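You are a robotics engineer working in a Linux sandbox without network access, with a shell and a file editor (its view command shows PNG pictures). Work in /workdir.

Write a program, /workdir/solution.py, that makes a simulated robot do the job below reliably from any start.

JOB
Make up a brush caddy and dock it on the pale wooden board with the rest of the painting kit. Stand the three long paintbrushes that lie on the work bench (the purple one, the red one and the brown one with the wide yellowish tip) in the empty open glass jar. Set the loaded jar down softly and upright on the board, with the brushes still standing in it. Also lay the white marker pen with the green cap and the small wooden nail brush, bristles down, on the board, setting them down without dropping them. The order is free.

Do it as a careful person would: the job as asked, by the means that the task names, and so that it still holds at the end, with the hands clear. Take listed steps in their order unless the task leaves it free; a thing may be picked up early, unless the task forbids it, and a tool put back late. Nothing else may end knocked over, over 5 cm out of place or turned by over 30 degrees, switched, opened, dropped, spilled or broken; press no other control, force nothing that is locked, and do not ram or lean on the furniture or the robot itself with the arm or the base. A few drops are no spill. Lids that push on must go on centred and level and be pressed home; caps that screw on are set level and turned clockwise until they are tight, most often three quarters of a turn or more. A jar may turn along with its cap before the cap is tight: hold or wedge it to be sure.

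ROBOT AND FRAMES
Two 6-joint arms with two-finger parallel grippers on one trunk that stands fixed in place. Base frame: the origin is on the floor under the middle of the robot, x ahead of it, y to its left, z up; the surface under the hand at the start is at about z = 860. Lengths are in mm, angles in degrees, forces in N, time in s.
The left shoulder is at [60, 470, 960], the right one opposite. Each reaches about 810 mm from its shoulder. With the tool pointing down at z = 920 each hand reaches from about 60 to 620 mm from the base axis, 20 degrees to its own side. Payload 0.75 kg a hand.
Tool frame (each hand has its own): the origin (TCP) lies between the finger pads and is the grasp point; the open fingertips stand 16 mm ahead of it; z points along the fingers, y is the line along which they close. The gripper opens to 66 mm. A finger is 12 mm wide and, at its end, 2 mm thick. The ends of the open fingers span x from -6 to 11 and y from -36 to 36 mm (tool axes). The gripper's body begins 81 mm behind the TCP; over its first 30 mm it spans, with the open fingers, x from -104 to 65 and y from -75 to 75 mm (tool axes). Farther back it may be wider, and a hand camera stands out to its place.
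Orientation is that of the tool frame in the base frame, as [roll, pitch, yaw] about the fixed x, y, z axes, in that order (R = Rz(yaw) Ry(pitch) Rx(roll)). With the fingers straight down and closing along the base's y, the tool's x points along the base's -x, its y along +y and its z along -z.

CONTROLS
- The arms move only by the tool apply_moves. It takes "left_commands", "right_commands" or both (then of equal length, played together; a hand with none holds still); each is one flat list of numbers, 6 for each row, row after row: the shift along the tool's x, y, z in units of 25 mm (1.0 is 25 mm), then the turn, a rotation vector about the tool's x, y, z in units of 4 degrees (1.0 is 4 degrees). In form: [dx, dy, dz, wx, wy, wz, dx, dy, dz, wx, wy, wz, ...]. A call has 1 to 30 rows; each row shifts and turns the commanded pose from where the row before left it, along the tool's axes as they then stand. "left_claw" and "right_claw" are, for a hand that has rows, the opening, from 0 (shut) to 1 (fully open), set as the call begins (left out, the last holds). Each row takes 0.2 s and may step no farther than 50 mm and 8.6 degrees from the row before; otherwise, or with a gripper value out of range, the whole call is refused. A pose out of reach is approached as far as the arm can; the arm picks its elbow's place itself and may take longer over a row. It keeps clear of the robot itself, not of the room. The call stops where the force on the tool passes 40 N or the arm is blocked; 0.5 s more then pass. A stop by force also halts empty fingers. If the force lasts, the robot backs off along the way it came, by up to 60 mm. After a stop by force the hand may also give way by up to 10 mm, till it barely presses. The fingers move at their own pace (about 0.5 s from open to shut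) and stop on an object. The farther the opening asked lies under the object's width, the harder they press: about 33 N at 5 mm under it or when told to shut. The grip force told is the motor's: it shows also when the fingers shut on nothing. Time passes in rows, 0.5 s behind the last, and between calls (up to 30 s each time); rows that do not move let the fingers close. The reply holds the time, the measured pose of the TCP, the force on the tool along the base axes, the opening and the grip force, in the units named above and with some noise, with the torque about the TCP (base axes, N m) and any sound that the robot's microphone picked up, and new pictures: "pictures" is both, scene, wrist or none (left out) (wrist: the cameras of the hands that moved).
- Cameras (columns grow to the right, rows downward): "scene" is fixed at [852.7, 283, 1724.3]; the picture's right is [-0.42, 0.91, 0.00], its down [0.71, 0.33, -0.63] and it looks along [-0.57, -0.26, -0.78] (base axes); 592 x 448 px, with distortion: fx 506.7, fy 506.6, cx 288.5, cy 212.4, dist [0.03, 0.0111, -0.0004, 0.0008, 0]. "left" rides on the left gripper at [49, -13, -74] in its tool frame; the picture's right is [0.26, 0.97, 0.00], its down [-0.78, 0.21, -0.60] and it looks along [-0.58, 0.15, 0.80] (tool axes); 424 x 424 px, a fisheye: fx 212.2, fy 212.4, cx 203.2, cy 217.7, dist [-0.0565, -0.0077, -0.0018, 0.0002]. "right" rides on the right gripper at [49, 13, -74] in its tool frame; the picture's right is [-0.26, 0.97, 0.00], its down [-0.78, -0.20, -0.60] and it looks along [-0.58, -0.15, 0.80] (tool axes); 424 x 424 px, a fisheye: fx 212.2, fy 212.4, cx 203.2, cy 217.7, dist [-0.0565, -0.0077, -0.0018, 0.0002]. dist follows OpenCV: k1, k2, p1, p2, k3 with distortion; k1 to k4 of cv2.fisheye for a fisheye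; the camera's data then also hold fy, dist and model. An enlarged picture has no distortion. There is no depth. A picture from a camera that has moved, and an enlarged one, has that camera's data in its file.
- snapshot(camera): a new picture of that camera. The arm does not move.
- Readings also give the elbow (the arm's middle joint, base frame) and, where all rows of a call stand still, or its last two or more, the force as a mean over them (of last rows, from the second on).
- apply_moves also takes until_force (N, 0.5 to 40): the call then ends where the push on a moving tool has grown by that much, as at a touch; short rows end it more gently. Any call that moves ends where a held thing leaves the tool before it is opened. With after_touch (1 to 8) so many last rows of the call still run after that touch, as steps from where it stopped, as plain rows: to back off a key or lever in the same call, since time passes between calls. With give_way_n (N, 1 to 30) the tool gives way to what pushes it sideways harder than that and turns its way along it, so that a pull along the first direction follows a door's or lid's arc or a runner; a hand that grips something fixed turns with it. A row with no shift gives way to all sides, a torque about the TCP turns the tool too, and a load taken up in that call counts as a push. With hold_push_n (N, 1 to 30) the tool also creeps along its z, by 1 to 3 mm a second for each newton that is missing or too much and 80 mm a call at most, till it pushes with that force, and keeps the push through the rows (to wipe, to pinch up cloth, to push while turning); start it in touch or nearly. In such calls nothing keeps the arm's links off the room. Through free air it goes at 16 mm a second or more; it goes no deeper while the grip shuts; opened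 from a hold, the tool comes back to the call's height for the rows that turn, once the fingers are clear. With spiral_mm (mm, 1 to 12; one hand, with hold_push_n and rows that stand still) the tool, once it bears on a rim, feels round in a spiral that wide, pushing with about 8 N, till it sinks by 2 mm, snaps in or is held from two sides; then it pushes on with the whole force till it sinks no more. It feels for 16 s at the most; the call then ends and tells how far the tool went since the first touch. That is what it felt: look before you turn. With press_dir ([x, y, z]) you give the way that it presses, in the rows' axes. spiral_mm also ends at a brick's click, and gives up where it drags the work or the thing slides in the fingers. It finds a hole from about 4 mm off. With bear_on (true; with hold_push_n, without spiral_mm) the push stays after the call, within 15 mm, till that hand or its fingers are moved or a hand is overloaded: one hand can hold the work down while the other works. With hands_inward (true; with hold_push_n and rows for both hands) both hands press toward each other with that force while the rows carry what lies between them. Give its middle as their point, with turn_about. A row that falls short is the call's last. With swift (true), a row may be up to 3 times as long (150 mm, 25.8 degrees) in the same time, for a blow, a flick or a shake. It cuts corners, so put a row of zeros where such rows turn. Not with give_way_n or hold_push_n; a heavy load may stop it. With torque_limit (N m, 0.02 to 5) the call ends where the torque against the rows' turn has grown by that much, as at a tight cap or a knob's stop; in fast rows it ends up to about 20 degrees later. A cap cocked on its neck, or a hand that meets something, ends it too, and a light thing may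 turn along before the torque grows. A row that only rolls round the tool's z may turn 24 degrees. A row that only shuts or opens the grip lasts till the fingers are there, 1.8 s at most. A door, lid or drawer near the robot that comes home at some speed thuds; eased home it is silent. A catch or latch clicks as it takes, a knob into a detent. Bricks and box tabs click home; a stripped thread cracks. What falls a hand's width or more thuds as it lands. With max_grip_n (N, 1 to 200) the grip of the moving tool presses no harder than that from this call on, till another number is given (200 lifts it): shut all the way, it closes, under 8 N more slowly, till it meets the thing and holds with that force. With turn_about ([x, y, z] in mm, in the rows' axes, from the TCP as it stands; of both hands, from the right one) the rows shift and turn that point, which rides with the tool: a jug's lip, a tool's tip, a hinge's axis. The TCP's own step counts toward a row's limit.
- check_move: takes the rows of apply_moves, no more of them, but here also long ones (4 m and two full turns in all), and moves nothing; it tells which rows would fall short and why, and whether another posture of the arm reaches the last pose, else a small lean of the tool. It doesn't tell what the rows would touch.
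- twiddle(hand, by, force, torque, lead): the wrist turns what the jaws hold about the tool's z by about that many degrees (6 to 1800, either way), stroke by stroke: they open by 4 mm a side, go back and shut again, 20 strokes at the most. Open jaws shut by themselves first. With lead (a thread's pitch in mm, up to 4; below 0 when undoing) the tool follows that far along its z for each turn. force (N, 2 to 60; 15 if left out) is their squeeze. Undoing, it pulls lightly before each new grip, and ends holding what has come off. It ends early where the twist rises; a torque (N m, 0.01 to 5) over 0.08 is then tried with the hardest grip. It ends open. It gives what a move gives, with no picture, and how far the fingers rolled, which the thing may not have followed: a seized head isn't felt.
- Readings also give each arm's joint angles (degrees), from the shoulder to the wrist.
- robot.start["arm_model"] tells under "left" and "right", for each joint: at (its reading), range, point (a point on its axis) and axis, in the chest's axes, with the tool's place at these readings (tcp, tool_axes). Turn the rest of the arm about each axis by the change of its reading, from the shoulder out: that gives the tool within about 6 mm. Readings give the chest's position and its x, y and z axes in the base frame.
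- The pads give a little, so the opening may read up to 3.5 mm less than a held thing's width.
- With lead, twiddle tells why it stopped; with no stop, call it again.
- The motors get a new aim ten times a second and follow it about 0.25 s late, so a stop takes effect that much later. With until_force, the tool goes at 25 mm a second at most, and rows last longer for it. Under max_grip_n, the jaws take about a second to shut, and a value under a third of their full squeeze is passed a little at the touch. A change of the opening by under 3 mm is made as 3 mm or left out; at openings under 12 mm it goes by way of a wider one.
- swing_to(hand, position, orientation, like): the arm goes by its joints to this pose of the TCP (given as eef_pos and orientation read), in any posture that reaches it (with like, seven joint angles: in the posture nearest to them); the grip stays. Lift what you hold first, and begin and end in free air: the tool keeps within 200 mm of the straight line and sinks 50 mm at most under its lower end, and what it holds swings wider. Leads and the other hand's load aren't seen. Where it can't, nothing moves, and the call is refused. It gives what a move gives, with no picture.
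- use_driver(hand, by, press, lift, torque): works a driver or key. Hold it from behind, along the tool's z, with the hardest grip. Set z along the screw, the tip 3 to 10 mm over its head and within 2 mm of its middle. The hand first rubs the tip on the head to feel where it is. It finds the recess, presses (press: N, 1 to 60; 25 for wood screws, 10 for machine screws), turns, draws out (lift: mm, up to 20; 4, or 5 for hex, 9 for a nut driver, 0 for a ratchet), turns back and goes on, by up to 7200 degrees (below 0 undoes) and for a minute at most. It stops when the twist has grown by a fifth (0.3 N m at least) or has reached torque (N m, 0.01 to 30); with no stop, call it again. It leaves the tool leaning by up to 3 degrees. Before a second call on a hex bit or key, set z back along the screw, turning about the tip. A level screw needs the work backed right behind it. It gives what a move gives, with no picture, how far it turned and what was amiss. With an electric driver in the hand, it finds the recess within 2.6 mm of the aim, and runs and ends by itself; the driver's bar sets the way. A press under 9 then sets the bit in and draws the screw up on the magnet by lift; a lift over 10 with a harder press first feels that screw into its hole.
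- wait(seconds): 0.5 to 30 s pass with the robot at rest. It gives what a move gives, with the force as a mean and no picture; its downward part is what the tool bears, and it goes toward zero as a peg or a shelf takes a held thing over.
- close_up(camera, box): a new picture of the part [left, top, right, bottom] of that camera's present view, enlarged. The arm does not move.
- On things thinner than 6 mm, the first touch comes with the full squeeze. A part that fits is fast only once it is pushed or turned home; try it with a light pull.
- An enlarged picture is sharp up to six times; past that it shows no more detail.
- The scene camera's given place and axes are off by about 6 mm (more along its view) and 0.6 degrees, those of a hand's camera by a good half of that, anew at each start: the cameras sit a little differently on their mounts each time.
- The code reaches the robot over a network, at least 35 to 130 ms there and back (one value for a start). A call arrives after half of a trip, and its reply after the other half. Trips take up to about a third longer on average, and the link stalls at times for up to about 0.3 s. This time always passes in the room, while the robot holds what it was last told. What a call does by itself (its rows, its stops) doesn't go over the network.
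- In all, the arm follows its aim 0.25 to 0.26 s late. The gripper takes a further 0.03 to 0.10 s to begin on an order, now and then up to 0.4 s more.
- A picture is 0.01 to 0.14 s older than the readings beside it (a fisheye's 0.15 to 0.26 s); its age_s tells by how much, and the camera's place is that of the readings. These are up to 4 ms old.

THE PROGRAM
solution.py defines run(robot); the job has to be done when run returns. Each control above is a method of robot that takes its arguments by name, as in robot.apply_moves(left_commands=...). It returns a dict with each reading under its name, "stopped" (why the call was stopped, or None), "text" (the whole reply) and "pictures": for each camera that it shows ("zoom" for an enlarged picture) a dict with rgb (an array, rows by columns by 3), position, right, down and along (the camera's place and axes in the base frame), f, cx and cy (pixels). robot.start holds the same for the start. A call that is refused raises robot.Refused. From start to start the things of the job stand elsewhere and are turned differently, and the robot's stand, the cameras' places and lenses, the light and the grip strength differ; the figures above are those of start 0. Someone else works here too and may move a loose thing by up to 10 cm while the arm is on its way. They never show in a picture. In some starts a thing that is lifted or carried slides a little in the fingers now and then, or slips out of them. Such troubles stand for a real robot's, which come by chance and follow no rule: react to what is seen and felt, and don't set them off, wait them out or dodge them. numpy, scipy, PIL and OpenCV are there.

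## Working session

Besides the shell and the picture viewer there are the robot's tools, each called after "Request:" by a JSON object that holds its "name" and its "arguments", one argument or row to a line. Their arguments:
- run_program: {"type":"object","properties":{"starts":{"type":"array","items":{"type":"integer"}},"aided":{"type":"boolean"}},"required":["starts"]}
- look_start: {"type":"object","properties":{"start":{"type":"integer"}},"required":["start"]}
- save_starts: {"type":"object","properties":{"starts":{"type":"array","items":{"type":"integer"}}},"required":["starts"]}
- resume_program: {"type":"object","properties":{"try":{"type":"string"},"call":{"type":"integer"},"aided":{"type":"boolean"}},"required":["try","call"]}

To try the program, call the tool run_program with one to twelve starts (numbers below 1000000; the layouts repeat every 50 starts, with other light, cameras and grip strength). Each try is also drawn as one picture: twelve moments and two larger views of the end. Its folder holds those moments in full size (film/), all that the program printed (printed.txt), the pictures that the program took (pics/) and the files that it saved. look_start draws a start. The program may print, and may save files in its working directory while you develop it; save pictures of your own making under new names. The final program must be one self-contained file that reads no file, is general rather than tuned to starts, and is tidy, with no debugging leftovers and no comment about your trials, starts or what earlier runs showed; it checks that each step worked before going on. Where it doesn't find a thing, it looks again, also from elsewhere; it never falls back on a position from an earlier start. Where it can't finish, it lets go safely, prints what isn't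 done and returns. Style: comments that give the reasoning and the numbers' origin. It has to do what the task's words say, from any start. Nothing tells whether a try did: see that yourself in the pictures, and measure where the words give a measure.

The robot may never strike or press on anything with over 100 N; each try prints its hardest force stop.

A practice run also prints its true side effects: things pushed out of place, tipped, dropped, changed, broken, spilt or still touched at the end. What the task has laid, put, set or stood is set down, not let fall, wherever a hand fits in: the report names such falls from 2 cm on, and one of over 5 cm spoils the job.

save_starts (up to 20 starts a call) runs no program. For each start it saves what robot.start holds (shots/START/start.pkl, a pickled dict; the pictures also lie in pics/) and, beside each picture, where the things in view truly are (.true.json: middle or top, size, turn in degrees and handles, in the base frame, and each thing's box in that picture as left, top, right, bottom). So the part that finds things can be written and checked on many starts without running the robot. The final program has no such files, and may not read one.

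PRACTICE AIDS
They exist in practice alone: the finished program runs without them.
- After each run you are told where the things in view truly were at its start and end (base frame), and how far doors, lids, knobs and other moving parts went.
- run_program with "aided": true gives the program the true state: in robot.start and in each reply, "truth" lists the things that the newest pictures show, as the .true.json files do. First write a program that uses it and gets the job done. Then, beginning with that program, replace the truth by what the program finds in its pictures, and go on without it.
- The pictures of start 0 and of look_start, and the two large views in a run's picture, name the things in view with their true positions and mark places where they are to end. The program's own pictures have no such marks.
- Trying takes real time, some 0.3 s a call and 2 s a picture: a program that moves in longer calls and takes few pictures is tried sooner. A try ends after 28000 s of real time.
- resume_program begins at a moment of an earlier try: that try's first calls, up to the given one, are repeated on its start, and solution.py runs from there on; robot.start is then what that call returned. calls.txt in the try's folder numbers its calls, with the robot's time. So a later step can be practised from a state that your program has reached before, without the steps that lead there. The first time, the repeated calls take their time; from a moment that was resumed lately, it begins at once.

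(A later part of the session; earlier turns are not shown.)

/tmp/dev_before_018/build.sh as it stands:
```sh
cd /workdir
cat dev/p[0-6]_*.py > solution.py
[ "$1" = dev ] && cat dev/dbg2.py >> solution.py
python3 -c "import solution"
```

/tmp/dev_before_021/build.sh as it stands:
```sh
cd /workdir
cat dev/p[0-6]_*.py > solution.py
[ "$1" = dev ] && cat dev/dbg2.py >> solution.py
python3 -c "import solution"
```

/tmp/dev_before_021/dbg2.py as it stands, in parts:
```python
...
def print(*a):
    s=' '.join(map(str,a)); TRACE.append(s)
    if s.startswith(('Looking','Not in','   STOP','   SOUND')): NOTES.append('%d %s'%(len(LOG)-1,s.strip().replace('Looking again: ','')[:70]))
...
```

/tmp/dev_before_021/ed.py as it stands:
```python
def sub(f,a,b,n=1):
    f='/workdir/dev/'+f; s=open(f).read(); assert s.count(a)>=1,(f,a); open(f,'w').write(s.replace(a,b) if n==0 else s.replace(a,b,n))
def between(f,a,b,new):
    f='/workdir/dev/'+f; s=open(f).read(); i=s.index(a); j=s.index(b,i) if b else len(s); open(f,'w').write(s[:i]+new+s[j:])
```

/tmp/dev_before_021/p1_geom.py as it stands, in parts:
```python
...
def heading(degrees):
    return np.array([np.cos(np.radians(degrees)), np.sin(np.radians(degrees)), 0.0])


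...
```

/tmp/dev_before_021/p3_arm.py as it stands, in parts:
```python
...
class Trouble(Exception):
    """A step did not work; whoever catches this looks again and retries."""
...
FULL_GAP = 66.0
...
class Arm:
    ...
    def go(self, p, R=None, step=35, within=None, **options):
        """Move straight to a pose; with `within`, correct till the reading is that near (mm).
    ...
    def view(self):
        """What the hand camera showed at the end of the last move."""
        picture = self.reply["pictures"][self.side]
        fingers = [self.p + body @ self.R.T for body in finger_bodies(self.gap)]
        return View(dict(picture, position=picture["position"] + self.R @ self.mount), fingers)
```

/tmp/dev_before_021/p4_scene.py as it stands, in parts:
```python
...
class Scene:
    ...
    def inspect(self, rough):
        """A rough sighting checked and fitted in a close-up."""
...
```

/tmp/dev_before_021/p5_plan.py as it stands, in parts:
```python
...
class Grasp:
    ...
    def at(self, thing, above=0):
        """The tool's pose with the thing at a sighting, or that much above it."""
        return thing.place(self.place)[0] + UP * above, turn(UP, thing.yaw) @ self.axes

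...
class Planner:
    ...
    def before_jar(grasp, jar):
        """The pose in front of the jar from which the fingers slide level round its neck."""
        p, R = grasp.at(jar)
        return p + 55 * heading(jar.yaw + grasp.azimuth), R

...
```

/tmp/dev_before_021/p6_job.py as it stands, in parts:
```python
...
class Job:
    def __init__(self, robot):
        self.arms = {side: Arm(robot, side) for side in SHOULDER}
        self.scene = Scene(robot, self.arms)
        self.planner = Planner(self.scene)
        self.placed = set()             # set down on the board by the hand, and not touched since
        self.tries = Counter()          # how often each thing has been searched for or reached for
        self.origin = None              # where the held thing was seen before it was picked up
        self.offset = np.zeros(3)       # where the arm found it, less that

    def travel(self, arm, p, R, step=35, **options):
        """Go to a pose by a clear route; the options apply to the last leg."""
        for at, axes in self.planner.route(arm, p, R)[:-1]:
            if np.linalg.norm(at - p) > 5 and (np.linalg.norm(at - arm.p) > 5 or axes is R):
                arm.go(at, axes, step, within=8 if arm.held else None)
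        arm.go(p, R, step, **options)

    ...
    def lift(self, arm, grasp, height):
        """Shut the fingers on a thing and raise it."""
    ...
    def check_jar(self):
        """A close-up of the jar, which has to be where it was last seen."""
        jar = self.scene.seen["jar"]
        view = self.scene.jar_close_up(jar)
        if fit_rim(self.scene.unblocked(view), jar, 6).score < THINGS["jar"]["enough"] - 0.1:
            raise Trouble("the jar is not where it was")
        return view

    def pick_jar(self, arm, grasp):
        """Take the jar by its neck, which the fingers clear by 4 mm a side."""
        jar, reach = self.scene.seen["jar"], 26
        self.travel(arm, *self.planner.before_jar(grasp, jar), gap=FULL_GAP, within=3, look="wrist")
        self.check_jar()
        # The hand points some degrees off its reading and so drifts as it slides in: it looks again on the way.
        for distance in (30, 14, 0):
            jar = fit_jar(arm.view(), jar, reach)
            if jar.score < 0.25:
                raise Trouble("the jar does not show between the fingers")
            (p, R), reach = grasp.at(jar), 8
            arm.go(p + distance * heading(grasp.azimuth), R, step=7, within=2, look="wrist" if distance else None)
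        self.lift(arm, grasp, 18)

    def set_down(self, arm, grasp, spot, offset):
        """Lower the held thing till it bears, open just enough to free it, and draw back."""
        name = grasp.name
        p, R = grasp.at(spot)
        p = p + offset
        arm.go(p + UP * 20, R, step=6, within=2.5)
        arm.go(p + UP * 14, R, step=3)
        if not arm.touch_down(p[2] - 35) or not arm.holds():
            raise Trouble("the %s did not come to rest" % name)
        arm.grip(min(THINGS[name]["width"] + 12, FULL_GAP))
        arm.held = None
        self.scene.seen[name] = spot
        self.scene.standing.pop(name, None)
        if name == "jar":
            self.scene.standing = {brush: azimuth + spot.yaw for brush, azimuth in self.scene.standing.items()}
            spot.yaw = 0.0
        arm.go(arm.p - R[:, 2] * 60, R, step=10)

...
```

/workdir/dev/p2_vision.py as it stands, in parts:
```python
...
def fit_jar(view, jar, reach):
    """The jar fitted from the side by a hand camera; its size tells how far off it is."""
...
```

```bash
cd /workdir && for s in 38 23 33 37 29 39 24 36; do echo "== $s"; grep -A14 "pick_jar" runs/021_start$s/trace.txt | grep -E "pick_jar|fit_jar|grip|~" | cut -c1-170; done; sed -n '/^6[0-9] stand_in_jar/,+32p' runs/021_start38/trace.txt | cut -c1-200
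```

```text
== 38
182 pick_jar   <right jar az180 t-45 r0>
  187 fit_jar -> <jar [408.7 -11.5 860. ] y0 s0.43 err [ 4.7 -6.5] 0> 
  190 fit_jar -> <jar [408.9  -9.9 859.2] y0 s0.42 err [ 4.9 -4.9] 0> 
  191 fit_jar -> <jar [412.6 -12.7 860. ] y0 s0.37 err [ 8.6 -7.7] 0> 
  194 grip -> 55.1 z 948.9
== 23
157 pick_jar   <left jar az170 t-45 r0>
  160 fit_jar -> <jar [421.3 -51.3 859.2] y0 s0.47 err [ 4.3 -7.3] 0> 
  164 fit_jar -> <jar [417.6 -48.5 858.4] y0 s0.41 err [ 0.6 -4.5] 0> 
  167 fit_jar -> <jar [417.5 -50.1 858.4] y0 s0.39 err [ 0.5 -7.1] 0> 
   ~168 purple flat brush by [ 5.  6. -1.] to [445.0, -29.0, 957.0] yaw -11.0 -4.0 tilt 63
   ~168 open empty jar by [6. 4. 0.] to [423.0, -39.0, 903.0] yaw -107.0 -101.0 tilt 0
   ~168 red flat brush by [6. 4. 0.] to [435.0, -36.0, 954.0] yaw -16.0 -10.0 tilt 66
   ~168 wide bristle brush by [6. 5. 0.] to [445.0, -40.0, 951.0] yaw -5.0 0.0 tilt 59
  172 grip -> 65.5 z 943.1
  178 grip -> 55.4 z 954.8
== 33
129 pick_jar   <left jar az190 t-45 r0>
  132 fit_jar -> <jar [485.6  48.1 862.4] y0 s0.44 err [ -4.4 -10.9] 0> 
  133 fit_jar -> <jar [489.1  50.7 855.2] y0 s0.43 err [-0.9 -8.3] 0> 
  134 fit_jar -> <jar [485.   50.4 861.6] y0 s0.38 err [-5.  -8.6] 0> 
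  136 grip -> 55.2 z 950.6
184 pick_jar   <left jar az190 t-45 r0>
  186 fit_jar -> <jar [341.7  40.9 874. ] y0 s0.39 err [ -4.3 -10.1] 0> 
  189 fit_jar -> <jar [341.3  42.5 878. ] y0 s0.33 err [-4.7 -8.5] 0> 
  190 fit_jar -> <jar [343.   43.8 880.4] y0 s0.31 err [-3.  -7.2] 0> 
  192 grip -> 55.0 z 970.2
== 37
152 pick_jar   <right jar az170 t-45 r0>
  155 fit_jar -> <jar [504.6 -45.3 863.2] y0 s0.49 err [0.6 3.7] 0> 
  156 fit_jar -> <jar [508.  -47.8 855.2] y0 s0.41 err [4.  1.2] 0> 
  157 fit_jar -> <jar [504.2 -46.7 863.2] y0 s0.34 err [0.2 2.3] 0> 
  159 grip -> 55.0 z 951.2
== 29
153 pick_jar   <right jar az180 t-55 r0>
  156 fit_jar -> <jar [507.   -1.5 848.8] y0 s0.45 err [  3.  -10.5] 0> 
  157 fit_jar -> <jar [508.7  -4.1 852. ] y0 s0.39 err [  4.7 -13.1] 0> 
  158 fit_jar -> <jar [507.1  -0.7 852. ] y0 s0.39 err [ 3.1 -9.7] 0> 
   ~160 red flat brush by [2. 4. 1.] to [518.0, 13.0, 954.0] yaw -4.0 -1.0 tilt 68
  160 grip -> 55.3 z 940.3
== 39
120 pick_jar   <left jar az180 t-45 r0>
  124 fit_jar -> <jar [534.7 131.2 848. ] y0 s0.45 err [-4.3  4.2] 0> 
  125 fit_jar -> <jar [534.5 132.7 853.6] y0 s0.44 err [-4.5  5.7] 0> 
  126 fit_jar -> <jar [536.7 131.4 848. ] y0 s0.39 err [-2.3  4.4] 0> 
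  128 grip -> 64.6 z 936.2
  134 grip -> 55.2 z 944.9
181 pick_jar   <left jar az170 t-45 r0>
  185 fit_jar -> <jar [359.2 -35.  860.4] y0 s0.43 err [5.2 1. ] 0> 
  186 fit_jar -> <jar [361.4 -31.9 862.8] y0 s0.39 err [7.4 4.1] 0> 
  188 fit_jar -> <jar [361.3 -34.3 862.8] y0 s0.37 err [6.3 0.7] 0> 
   ~193 purple flat brush by [4. 9. 2.] to [373.0, -46.0, 976.0] yaw -28.0 -10.0 tilt 61
   ~193 open empty jar by [-3. -2.  2.] to [352.0, -37.0, 923.0] yaw -58.0 -53.0 tilt 4
   ~193 red flat brush by [-3. 10.  3.] to [373.0, -25.0, 970.0] yaw -18.0 0.0 tilt 70
   ~193 wide bristle brush by [ 1. 10.  3.] to [375.0, -36.0, 972.0] yaw -27.0 -8.0 tilt 65
  193 grip -> 57.2 z 957.9
== 24
161 pick_jar   <right jar az170 t-45 r0>
  164 fit_jar -> <jar [423.3 -28.8 849.6] y0 s0.51 err [-4.7  3.2] 0> 
  167 fit_jar -> <jar [425.2 -29.4 852. ] y0 s0.44 err [-2.8  2.6] 0> 
  169 fit_jar -> <jar [425.4 -28.6 849.6] y0 s0.39 err [-2.6  3.4] 0> 
   ~170 purple flat brush by [4. 3. 0.] to [450.0, -13.0, 959.0] yaw 5.0 9.0 tilt 65
   ~170 open empty jar by [5. 2. 0.] to [433.0, -30.0, 903.0] yaw 152.0 156.0 tilt 0
   ~170 red flat brush by [4. 3. 0.] to [452.0, -21.0, 949.0] yaw 7.0 11.0 tilt 68
   ~170 wide bristle brush by [5. 3. 0.] to [454.0, -32.0, 952.0] yaw -1.0 3.0 tilt 61
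  173 grip -> 63.6 z 938.6
  178 grip -> 55.5 z 946.9
== 36
125 pick_jar   <left jar az180 t-45 r0>
  128 fit_jar -> <jar [517.  123.5 850.4] y0 s0.50 err [-7.   0.5] 0> 
  129 fit_jar -> <jar [516.8 125.1 853.6] y0 s0.48 err [-7.2  2.1] 0> 
  130 fit_jar -> <jar [516.9 124.3 852.8] y0 s0.44 err [-7.1  1.3] 0> 
  132 grip -> 60.7 z 941.9
   ~133 purple flat brush by [ -6. -10.   0.] to [543.0, 108.0, 955.0] yaw -10.0 -24.0 tilt 68
   ~133 red flat brush by [ -2. -10.  -1.] to [545.0, 119.0, 949.0] yaw -4.0 -16.0 tilt 60
  136 grip -> 55.7 z 950.7
195 pick_jar   <left jar az190 t-45 r0>
  197 fit_jar -> <jar [393.1  98.6 863.6] y0 s0.51 err [-10.9  -0.4] 0> 
  198 fit_jar -> <jar [394.8 100.  869.2] y0 s0.47 err [-9.2  1. ] 0> 
  200 fit_jar -> <jar [394.8 100.  870. ] y0 s0.49 err [-9.2  1. ] 0> 
  202 grip -> 54.7 z 961.6
65 stand_in_jar   <right brown brush az180 t15 r0>
  65 standing -> 0.00 0 
66 pick   <right brown brush az180 t15 r0>
  66 scan -> <brown brush [ 369. -299.  860.] y307 s0.82 err [-2. -2.] 4> 
  68 scan -> <brown brush [ 369.6 -299.8  860. ] y307 s0.77 err [-1.4 -2.8] 4> 
   ~69 wide bristle brush by [ 22. -21.   0.] to [393.0, -318.0, 865.0] yaw -57.0 -56.0 tilt 0
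  71 touch_down -> True z 877.1 gap 34.3 F [-0.1, 0.0, 8.8]
   ~72 wide bristle brush by [-7. -6.  1.] to [386.0, -324.0, 866.0] yaw -56.0 -56.0 tilt 1
  72 grip -> 8.9 z 876.9
  73 lift -> None gap 8.9
  74 gauging_spot -> [287.1  54.3 860. ] 
  81 touch_down -> False z 950.7 gap 8.9 F [-0.9, -7.1, 7.9] ([294.0, 61.0, 959.0], -32.0, 84, [859.0, 1059.0])
Looking again: the brown brush has slipped in the fingers
85 set_down   <right brown brush az180 t15 r0> <brown brush [ 379.5 -296.5  860. ] y305 s1.04 err [-5.5 28.5] 3> [-10.3  -4.2   1.3]
  89 touch_down -> True z 876.7 gap 8.9 F [1.5, 0.2, 8.9] ([387.0, -323.0, 866.0], -58.0, 1, [860.0, 871.0])
93 survey 
  94 inspect -> <brown brush [ 392.5 -316.5  860. ] y304 s0.96 err [5.5 6.5] 2> 
  94 in_the_way -> None 
95 stand_in_jar   <left red brush az180 t15 r0>
  95 standing -> 0.00 0 
96 pick   <left red brush az180 t15 r0>
  96 scan -> <red brush [397.  172.1 860. ] y88 s0.85 err [ 2.  11.1] 2> 
  97 scan -> <red brush [396.1 175.1 860. ] y87 s0.84 err [ 1.1 14.1] 1> 
  101 touch_down -> True z 873.9 gap 34.3 F [-0.5, 0.2, 8.1]
  102 grip -> 8.6 z 873.7
  103 lift -> None gap 8.6
  104 gauging_spot -> [287.1  54.3 860. ] 
  109 touch_down -> True z 1006.4 gap 8.6 F [-1.5, 1.4, 7.8] ([295.0, 61.0, 957.0], -29.0, 85, [859.0, 1054.0])
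  110 gauge -> -20.11 
  113 fit_rim -> <jar [407.8  -5.7 860. ] y0 s0.63 err [ 3.8 -0.7] 0> 
  113 fit_tip -> [-1.1  3.8  0. ] 0.99 
  115 fit_rim -> <jar [407.8  -3.6 860. ] y0 s0.64 err [3.8 1.4] 0> 
  115 fit_tip -> [ 1.9 -0.9  0. ] 0.98 
```

```bash
cd /workdir && cat > /tmp/e10.py <<'EOF'
import sys; sys.path.insert(0,'/workdir/dev')
from ed import *
import inspect; print(inspect.getsource(sub))
EOF
python3 /tmp/e10.py; cat dev/ed.py
```

```text
def sub(f,a,b,n=1):
    f='/workdir/dev/'+f; s=open(f).read(); assert s.count(a)>=1,(f,a); open(f,'w').write(s.replace(a,b) if n==0 else s.replace(a,b,n))

def sub(f,a,b,n=1):
    f='/workdir/dev/'+f; s=open(f).read(); assert s.count(a)>=1,(f,a); open(f,'w').write(s.replace(a,b) if n==0 else s.replace(a,b,n))
def between(f,a,b,new):
    f='/workdir/dev/'+f; s=open(f).read(); i=s.index(a); j=s.index(b,i) if b else len(s); open(f,'w').write(s[:i]+new+s[j:])
```

```bash
cd /workdir && cat > /tmp/e10.py <<'EOF'
import sys; sys.path.insert(0,'/workdir/dev')
from ed import *
between('p6_job.py','    def pick_jar(','    def set_down(','''    def pick_jar(self, arm, grasp):
        """Take the jar by its neck, which the fingers clear by 4 mm a side."""
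        jar, reach = self.scene.seen["jar"], 26
        level = jar.p[2]        # the arm reads its height better than the hand camera tells it
        self.travel(arm, *self.planner.before_jar(grasp, jar), gap=FULL_GAP, within=3, look="wrist")
        self.check_jar()
        # The hand points some degrees off its reading and so drifts as it slides in: it looks again on the way.
        for distance in (30, 14, 0):
            jar = fit_jar(arm.view(), jar, reach)
            if jar.score < 0.25:
                raise Trouble("the jar does not show between the fingers")
            (p, R), reach = grasp.at(jar, level - jar.p[2]), 8
            arm.go(p + distance * heading(grasp.azimuth), R, step=7, within=2, look="wrist" if distance else None)
        self.lift(arm, grasp, 18)

''')
sub('p6_job.py','# where the arm found it, less that','# how far from there the arm found it')
EOF
python3 /tmp/e10.py && sh dev/build.sh dev
```

```text
(no output)
```

Request:
{"name": "run_program", "arguments": {
  "starts": [0,3,4,5,7,8,9,12],
  "aided": true
}}

```text
start 0: the program ran to its end; ended at 335 s after 208 calls; force stops 0; side effects: none; picture: runs/022_start0/film.png
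truly, at the start (base frame, mm): purple flat brush middle [450.0, 325.0, 865.0], turned 97.0 degrees; open empty jar middle [501.0, 111.0, 903.0], turned -76.0 degrees; red flat brush middle [321.0, 403.0, 865.0], turned -155.0 degrees; wide bristle brush middle [465.0, -208.0, 865.0], turned 83.0 degrees; birch painting panel middle [322.0, 36.0, 869.0], turned -10.0 degrees; marker pen middle [365.0, 255.0, 869.0], turned -119.0 degrees; nail brush middle [349.0, -208.0, 877.0], turned 12.0 degrees; batch stamp middle [480.0, -670.0, 899.0], turned -90.0 degrees; recipe card middle [330.0, -730.0, 860.0], its own corners [[288.0, -669.0, 860.0], [297.0, -796.0, 860.0], [372.0, -791.0, 860.0], [363.0, -664.0, 860.0]], 100% lying open; pigment spoon middle [600.0, 275.0, 867.0], turned 5.0 degrees; weighing dish middle [400.0, 590.0, 875.0], turned -90.0 degrees; granite grinding slab middle [615.0, 435.0, 870.0], turned -87.0 degrees; navy jar lid middle [634.0, 131.0, 865.0], turned -90.0 degrees
truly, at the end (base frame, mm): purple flat brush middle [390.0, 2.0, 973.0], turned -4.0 degrees; open empty jar middle [366.0, 2.0, 921.0], turned -77.0 degrees; red flat brush middle [385.0, 11.0, 968.0], turned -2.0 degrees; wide bristle brush middle [386.0, -9.0, 972.0], turned -1.0 degrees; birch painting panel middle [322.0, 32.0, 869.0], turned -10.0 degrees; marker pen middle [334.0, 77.0, 887.0], turned 168.0 degrees; nail brush middle [282.0, 23.0, 895.0], turned -146.0 degrees; weighing dish middle [400.0, 590.0, 875.0], turned -90.0 degrees; recipe card middle [330.0, -730.0, 860.0], its own corners [[288.0, -669.0, 860.0], [297.0, -796.0, 860.0], [372.0, -791.0, 860.0], [363.0, -664.0, 860.0]], 100% lying open; batch stamp middle [480.0, -670.0, 899.0],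 turned -90.0 degrees; porcelain muller middle [535.0, 610.0, 911.0], turned -90.0 degrees; granite grinding slab middle [615.0, 435.0, 870.0], turned -87.0 degrees
OK calls 209 cpu 32 inset [7, 8, 8] apart [12, 23, 17] |

start 3: the program ran to its end; ended at 282 s after 184 calls; force stops 0; side effects: none; picture: runs/022_start3/film.png
truly, at the start (base frame, mm): purple flat brush middle [428.0, 297.0, 865.0], turned -73.0 degrees; open empty jar middle [506.0, 41.0, 903.0], turned -176.0 degrees; red flat brush middle [344.0, 257.0, 865.0], turned 94.0 degrees; wide bristle brush middle [469.0, -331.0, 865.0], turned 96.0 degrees; birch painting panel middle [315.0, -20.0, 869.0], turned 103.0 degrees; marker pen middle [271.0, 175.0, 869.0], turned -71.0 degrees; nail brush middle [323.0, -244.0, 877.0], turned -139.0 degrees; red-stained jar lid middle [597.0, -37.0, 865.0], turned 90.0 degrees; red pigment jar middle [632.0, -133.0, 917.0], turned -90.0 degrees
truly, at the end (base frame, mm): purple flat brush middle [363.0, -58.0, 972.0], turned 6.0 degrees; open empty jar middle [339.0, -60.0, 921.0], turned -176.0 degrees; red flat brush middle [357.0, -48.0, 968.0], turned 13.0 degrees; wide bristle brush middle [360.0, -69.0, 972.0], turned 4.0 degrees; birch painting panel middle [316.0, -20.0, 869.0], turned 103.0 degrees; marker pen middle [272.0, -34.0, 887.0], turned -75.0 degrees; nail brush middle [324.0, 26.0, 895.0], turned -123.0 degrees; weighing dish middle [400.0, 540.0, 875.0], turned -90.0 degrees; mortar middle [386.0, 710.0, 905.0], turned -60.0 degrees; recipe card middle [330.0, -780.0, 860.0], its own corners [[288.0, -719.0, 860.0], [297.0, -846.0, 860.0], [372.0, -841.0, 860.0], [363.0, -714.0, 860.0]],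 100% lying open; batch stamp middle [480.0, -720.0, 899.0], turned -90.0 degrees; granite grinding slab middle [615.0, 385.0, 870.0], turned -87.0 degrees
truly, parts that move: right hot plate heat dial turns from 210 (shut) to 0 (open) degrees: 210 at the start, 210 to 210 on the way, 210 at the end
OK calls 185 cpu 27 inset [7, 5, 12] apart [15, 17, 15] |

start 4: the program ran to its end; ended at 303 s after 188 calls; force stops 0; side effects: none; picture: runs/022_start4/film.png
truly, at the start (base frame, mm): purple flat brush middle [426.0, 198.0, 865.0], turned -104.0 degrees; open empty jar middle [496.0, 39.0, 903.0], turned 179.0 degrees; red flat brush middle [350.0, 220.0, 865.0], turned -90.0 degrees; wide bristle brush middle [336.0, -213.0, 865.0], turned -172.0 degrees; birch painting panel middle [340.0, -10.0, 869.0], turned -90.0 degrees; marker pen middle [313.0, 236.0, 869.0], turned -93.0 degrees; nail brush middle [289.0, -352.0, 877.0], turned -58.0 degrees; red pigment jar middle [632.0, -133.0, 917.0], turned -90.0 degrees; red-stained jar lid middle [597.0, -37.0, 865.0], turned 90.0 degrees
truly, at the end (base frame, mm): purple flat brush middle [385.0, 41.0, 973.0], turned -10.0 degrees; open empty jar middle [361.0, 43.0, 921.0], turned -180.0 degrees; red flat brush middle [371.0, 44.0, 973.0], turned -27.0 degrees; wide bristle brush middle [380.0, 31.0, 974.0], turned 7.0 degrees; birch painting panel middle [339.0, -9.0, 869.0], turned -90.0 degrees; marker pen middle [295.0, -8.0, 888.0], turned 86.0 degrees; nail brush middle [363.0, -43.0, 895.0], turned 131.0 degrees; porcelain muller middle [535.0, 560.0, 911.0], turned -90.0 degrees; recipe card middle [330.0, -780.0, 860.0], its own corners [[288.0, -719.0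, 860.0], [297.0, -846.0, 860.0], [372.0, -841.0, 860.0], [363.0, -714.0, 860.0]], 100% lying open; granite grinding slab middle [615.0, 385.0, 870.0], turned -87.0 degrees
OK calls 189 cpu 34 inset [7, 1, 4] apart [20, 20, 11] | 61 tip at [ 4. -3. 21.]; 93 tip at [ 6. -5. 25.]; 150 tip at [ 0. 12. 23.]

start 5: the program ran to its end; ended at 297 s after 184 calls; force stops 0; side effects: none; picture: runs/022_start5/film.png
truly, at the start (base frame, mm): purple flat brush middle [434.0, 170.0, 865.0], turned -92.0 degrees; open empty jar middle [493.0, -35.0, 903.0], turned -17.0 degrees; red flat brush middle [393.0, 224.0, 865.0], turned 86.0 degrees; wide bristle brush middle [469.0, -391.0, 865.0], turned 109.0 degrees; birch painting panel middle [319.0, -84.0, 869.0], turned -66.0 degrees; marker pen middle [259.0, 166.0, 869.0], turned 82.0 degrees; nail brush middle [287.0, -304.0, 877.0], turned 51.0 degrees; red pigment jar middle [632.0, -183.0, 917.0], turned -90.0 degrees; red-stained jar lid middle [597.0, -88.0, 865.0], turned 90.0 degrees; lilac tissue middle [599.0, -303.0, 860.0], its own corners [[577.0, -226.0, 860.0], [526.0, -335.0, 860.0], [621.0, -379.0, 860.0], [672.0, -271.0, 860.0]], 100% lying open; pencil middle [621.0, -242.0, 863.0], turned 157.0 degrees; white tissue middle [597.0, -324.0, 861.0], its own corners [[568.0, -250.0, 861.0], [527.0, -362.0, 860.0], [625.0, -398.0, 860.0], [666.0, -286.0, 862.0]], 100% lying open; violet pigment jar middle [670.0, -108.0, 917.0], turned -90.0 degrees; pigment spoon middle [600.0, 175.0, 867.0], turned 5.0 degrees; dried dye root middle [706.0, -233.0, 951.0], turned -115.0 degrees; navy jar lid middle [634.0, 31.0, 865.0], turned -90.0 degrees
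truly, at the end (base frame, mm): purple flat brush middle [377.0, -112.0, 974.0], turned -1.0 degrees; open empty jar middle [354.0, -118.0, 921.0], turned -17.0 degrees; red flat brush middle [365.0, -118.0, 972.0], turned -4.0 degrees; wide bristle brush middle [376.0, -123.0, 970.0], turned -3.0 degrees; birch painting panel middle [319.0, -84.0, 869.0], turned -66.0 degrees; marker pen middle [280.0, -104.0, 887.0], turned 114.0 degrees; nail brush middle [319.0, -40.0, 895.0], turned 75.0 degrees; weighing dish middle [400.0, 490.0, 875.0], turned -90.0 degrees; mortar middle [386.0, 660.0, 905.0], turned -60.0 degrees; white tissue middle [597.0, -324.0, 861.0], its own corners [[568.0, -250.0, 861.0], [527.0, -362.0, 860.0], [625.0, -398.0, 860.0], [666.0, -286.0, 862.0]], 100% lying open
truly, parts that move: right hot plate heat dial turns from 210 (shut) to 0 (open) degrees: 210 at the start, 210 to 210 on the way, 210 at the end
OK calls 185 cpu 28 inset [12, 6, 11] apart [12, 17, 12] | 30 regrip 16

start 7: the program ran to its end; ended at 302 s after 184 calls; force stops 0; side effects: none; picture: runs/022_start7/film.png
truly, at the start (base frame, mm): purple flat brush middle [521.0, 160.0, 865.0], turned 78.0 degrees; open empty jar middle [514.0, -2.0, 903.0], turned 85.0 degrees; red flat brush middle [398.0, 319.0, 865.0], turned 90.0 degrees; wide bristle brush middle [445.0, -138.0, 865.0], turned 169.0 degrees; birch painting panel middle [358.0, 9.0, 869.0], turned 86.0 degrees; marker pen middle [317.0, 269.0, 869.0], turned -101.0 degrees; nail brush middle [412.0, -268.0, 877.0], turned 146.0 degrees
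truly, at the end (base frame, mm): purple flat brush middle [401.0, 57.0, 974.0], turned -8.0 degrees; open empty jar middle [377.0, 52.0, 921.0], turned 84.0 degrees; red flat brush middle [397.0, 47.0, 967.0], turned -14.0 degrees; wide bristle brush middle [387.0, 51.0, 976.0], turned 14.0 degrees; birch painting panel middle [357.0, 9.0, 869.0], turned 86.0 degrees; marker pen middle [315.0, 10.0, 887.0], turned 89.0 degrees; nail brush middle [373.0, -31.0, 895.0], turned 129.0 degrees; recipe card middle [380.0, -730.0, 860.0], its own corners [[338.0, -669.0, 860.0], [346.0, -796.0, 860.0], [422.0, -791.0, 860.0], [413.0, -664.0, 860.0]], 100% lying open
truly, parts that move: right hot plate heat dial turns from 210 (shut) to 0 (open) degrees: 210 at the start, 210 to 210 on the way, 210 at the end
OK calls 185 cpu 27 inset [10, 5, 12] apart [10, 19, 12] |

start 8: the program ran to its end; ended at 300 s after 180 calls; force stops 0; side effects: none; picture: runs/022_start8/film.png
truly, at the start (base frame, mm): purple flat brush middle [490.0, 270.0, 865.0], turned -90.0 degrees; open empty jar middle [526.0, 65.0, 903.0], turned -174.0 degrees; red flat brush middle [365.0, 351.0, 865.0], turned 170.0 degrees; wide bristle brush middle [501.0, -113.0, 865.0], turned 85.0 degrees; birch painting panel middle [367.0, 24.0, 869.0], turned -74.0 degrees; marker pen middle [353.0, 222.0, 869.0], turned -98.0 degrees; nail brush middle [461.0, -264.0, 877.0], turned 19.0 degrees
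truly, at the end (base frame, mm): purple flat brush middle [420.0, -19.0, 973.0], turned -27.0 degrees; open empty jar middle [397.0, -15.0, 921.0], turned 166.0 degrees; red flat brush middle [414.0, -27.0, 967.0], turned -34.0 degrees; wide bristle brush middle [405.0, -14.0, 976.0], turned 12.0 degrees; birch painting panel middle [365.0, 24.0, 869.0], turned -74.0 degrees; marker pen middle [322.0, 14.0, 887.0], turned 104.0 degrees; nail brush middle [366.0, 72.0, 895.0], turned 71.0 degrees; weighing dish middle [450.0, 590.0, 875.0], turned -90.0 degrees; recipe card middle [380.0, -730.0, 860.0], its own corners [[338.0, -669.0, 860.0], [346.0, -796.0, 860.0], [422.0, -791.0, 860.0], [413.0, -664.0, 860.0]], 100% lying open; porcelain muller middle [585.0, 610.0, 911.0], turned -90.0 degrees
truly, parts that move: right hot plate heat dial turns from 210 (shut) to 0 (open) degrees: 210 at the start, 210 to 210 on the way, 210 at the end
OK calls 181 cpu 26 inset [9, 0, 10] apart [11, 23, 20] |

start 9: the program ran to its end; ended at 285 s after 174 calls; force stops 0; side effects: none; picture: runs/022_start9/film.png
truly, at the start (base frame, mm): purple flat brush middle [440.0, 270.0, 865.0], turned -90.0 degrees; open empty jar middle [504.0, 48.0, 903.0], turned 158.0 degrees; red flat brush middle [370.0, 285.0, 865.0], turned 69.0 degrees; wide bristle brush middle [344.0, -113.0, 865.0], turned -10.0 degrees; birch painting panel middle [296.0, 36.0, 869.0], turned 82.0 degrees; marker pen middle [261.0, 283.0, 869.0], turned -98.0 degrees; nail brush middle [299.0, -241.0, 877.0], turned 78.0 degrees; batch stamp middle [480.0, -670.0, 899.0], turned -90.0 degrees; recipe card middle [330.0, -730.0, 860.0], its own corners [[288.0,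 -669.0, 860.0], [297.0, -796.0, 860.0], [372.0, -791.0, 860.0], [363.0, -664.0, 860.0]], 100% lying open; pigment spoon middle [600.0, 275.0, 867.0], turned 5.0 degrees; navy jar lid middle [634.0, 131.0, 865.0], turned -90.0 degrees; red-stained jar lid middle [597.0, 13.0, 865.0], turned 90.0 degrees
truly, at the end (base frame, mm): purple flat brush middle [341.0, 83.0, 972.0], turned 8.0 degrees; open empty jar middle [318.0, 78.0, 921.0], turned 159.0 degrees; red flat brush middle [335.0, 92.0, 969.0], turned 9.0 degrees; wide bristle brush middle [339.0, 72.0, 971.0], turned 9.0 degrees; birch painting panel middle [296.0, 36.0, 869.0], turned 82.0 degrees; marker pen middle [254.0, 52.0, 887.0], turned 79.0 degrees; nail brush middle [306.0, -3.0, 895.0], turned -57.0 degrees; recipe card middle [330.0, -730.0, 860.0], its own corners [[288.0, -669.0, 860.0], [297.0, -796.0, 860.0], [372.0, -791.0, 860.0], [363.0, -664.0, 860.0]], 100% lying open; batch stamp middle [480.0, -670.0, 899.0], turned -90.0 degrees; porcelain muller middle [535.0, 610.0, 911.0], turned -90.0 degrees; granite grinding slab middle [615.0, 435.0, 870.0], turned -87.0 degrees
OK calls 175 cpu 28 inset [8, 9, 12] apart [11, 15, 9] | 145 tip at [ -4. -18.   7.]

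start 12: the program ran to its end; ended at 296 s after 184 calls; force stops 0; side effects: none; picture: runs/022_start12/film.png
truly, at the start (base frame, mm): purple flat brush middle [473.0, 258.0, 865.0], turned -90.0 degrees; open empty jar middle [502.0, 77.0, 903.0], turned -171.0 degrees; red flat brush middle [365.0, 315.0, 865.0], turned 75.0 degrees; wide bristle brush middle [476.0, -179.0, 865.0], turned 91.0 degrees; birch painting panel middle [359.0, -13.0, 869.0], turned -85.0 degrees; marker pen middle [291.0, 263.0, 869.0], turned -94.0 degrees; nail brush middle [355.0, -179.0, 877.0], turned 157.0 degrees; pigment spoon middle [600.0, 225.0, 867.0], turned 5.0 degrees; red-stained jar lid middle [597.0, -38.0, 865.0], turned 90.0 degrees; navy jar lid middle [634.0, 81.0, 865.0], turned -90.0 degrees; red pigment jar middle [632.0, -133.0, 917.0], turned -90.0 degrees
truly, at the end (base frame, mm): purple flat brush middle [403.0, 37.0, 974.0], turned -17.0 degrees; open empty jar middle [379.0, 34.0, 921.0], turned -172.0 degrees; red flat brush middle [399.0, 28.0, 966.0], turned -18.0 degrees; wide bristle brush middle [389.0, 33.0, 976.0], turned 29.0 degrees; birch painting panel middle [357.0, -13.0, 869.0], turned -85.0 degrees; marker pen middle [305.0, -17.0, 887.0], turned -89.0 degrees; nail brush middle [376.0, -47.0, 895.0], turned -45.0 degrees; weighing dish middle [400.0, 540.0, 875.0], turned -90.0 degrees; porcelain muller middle [535.0, 560.0, 911.0], turned -90.0 degrees; recipe card middle [330.0, -780.0, 860.0], its own corners [[288.0, -719.0, 860.0], [296.0, -846.0, 860.0], [372.0, -841.0, 860.0], [363.0, -714.0, 860.0]], 100% lying open; batch stamp middle [480.0, -720.0, 899.0], turned -90.0 degrees; granite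 grinding slab middle [615.0, 385.0, 870.0], turned -87.0 degrees
OK calls 185 cpu 27 inset [0, 9, 5] apart [20, 30, 13] |
```

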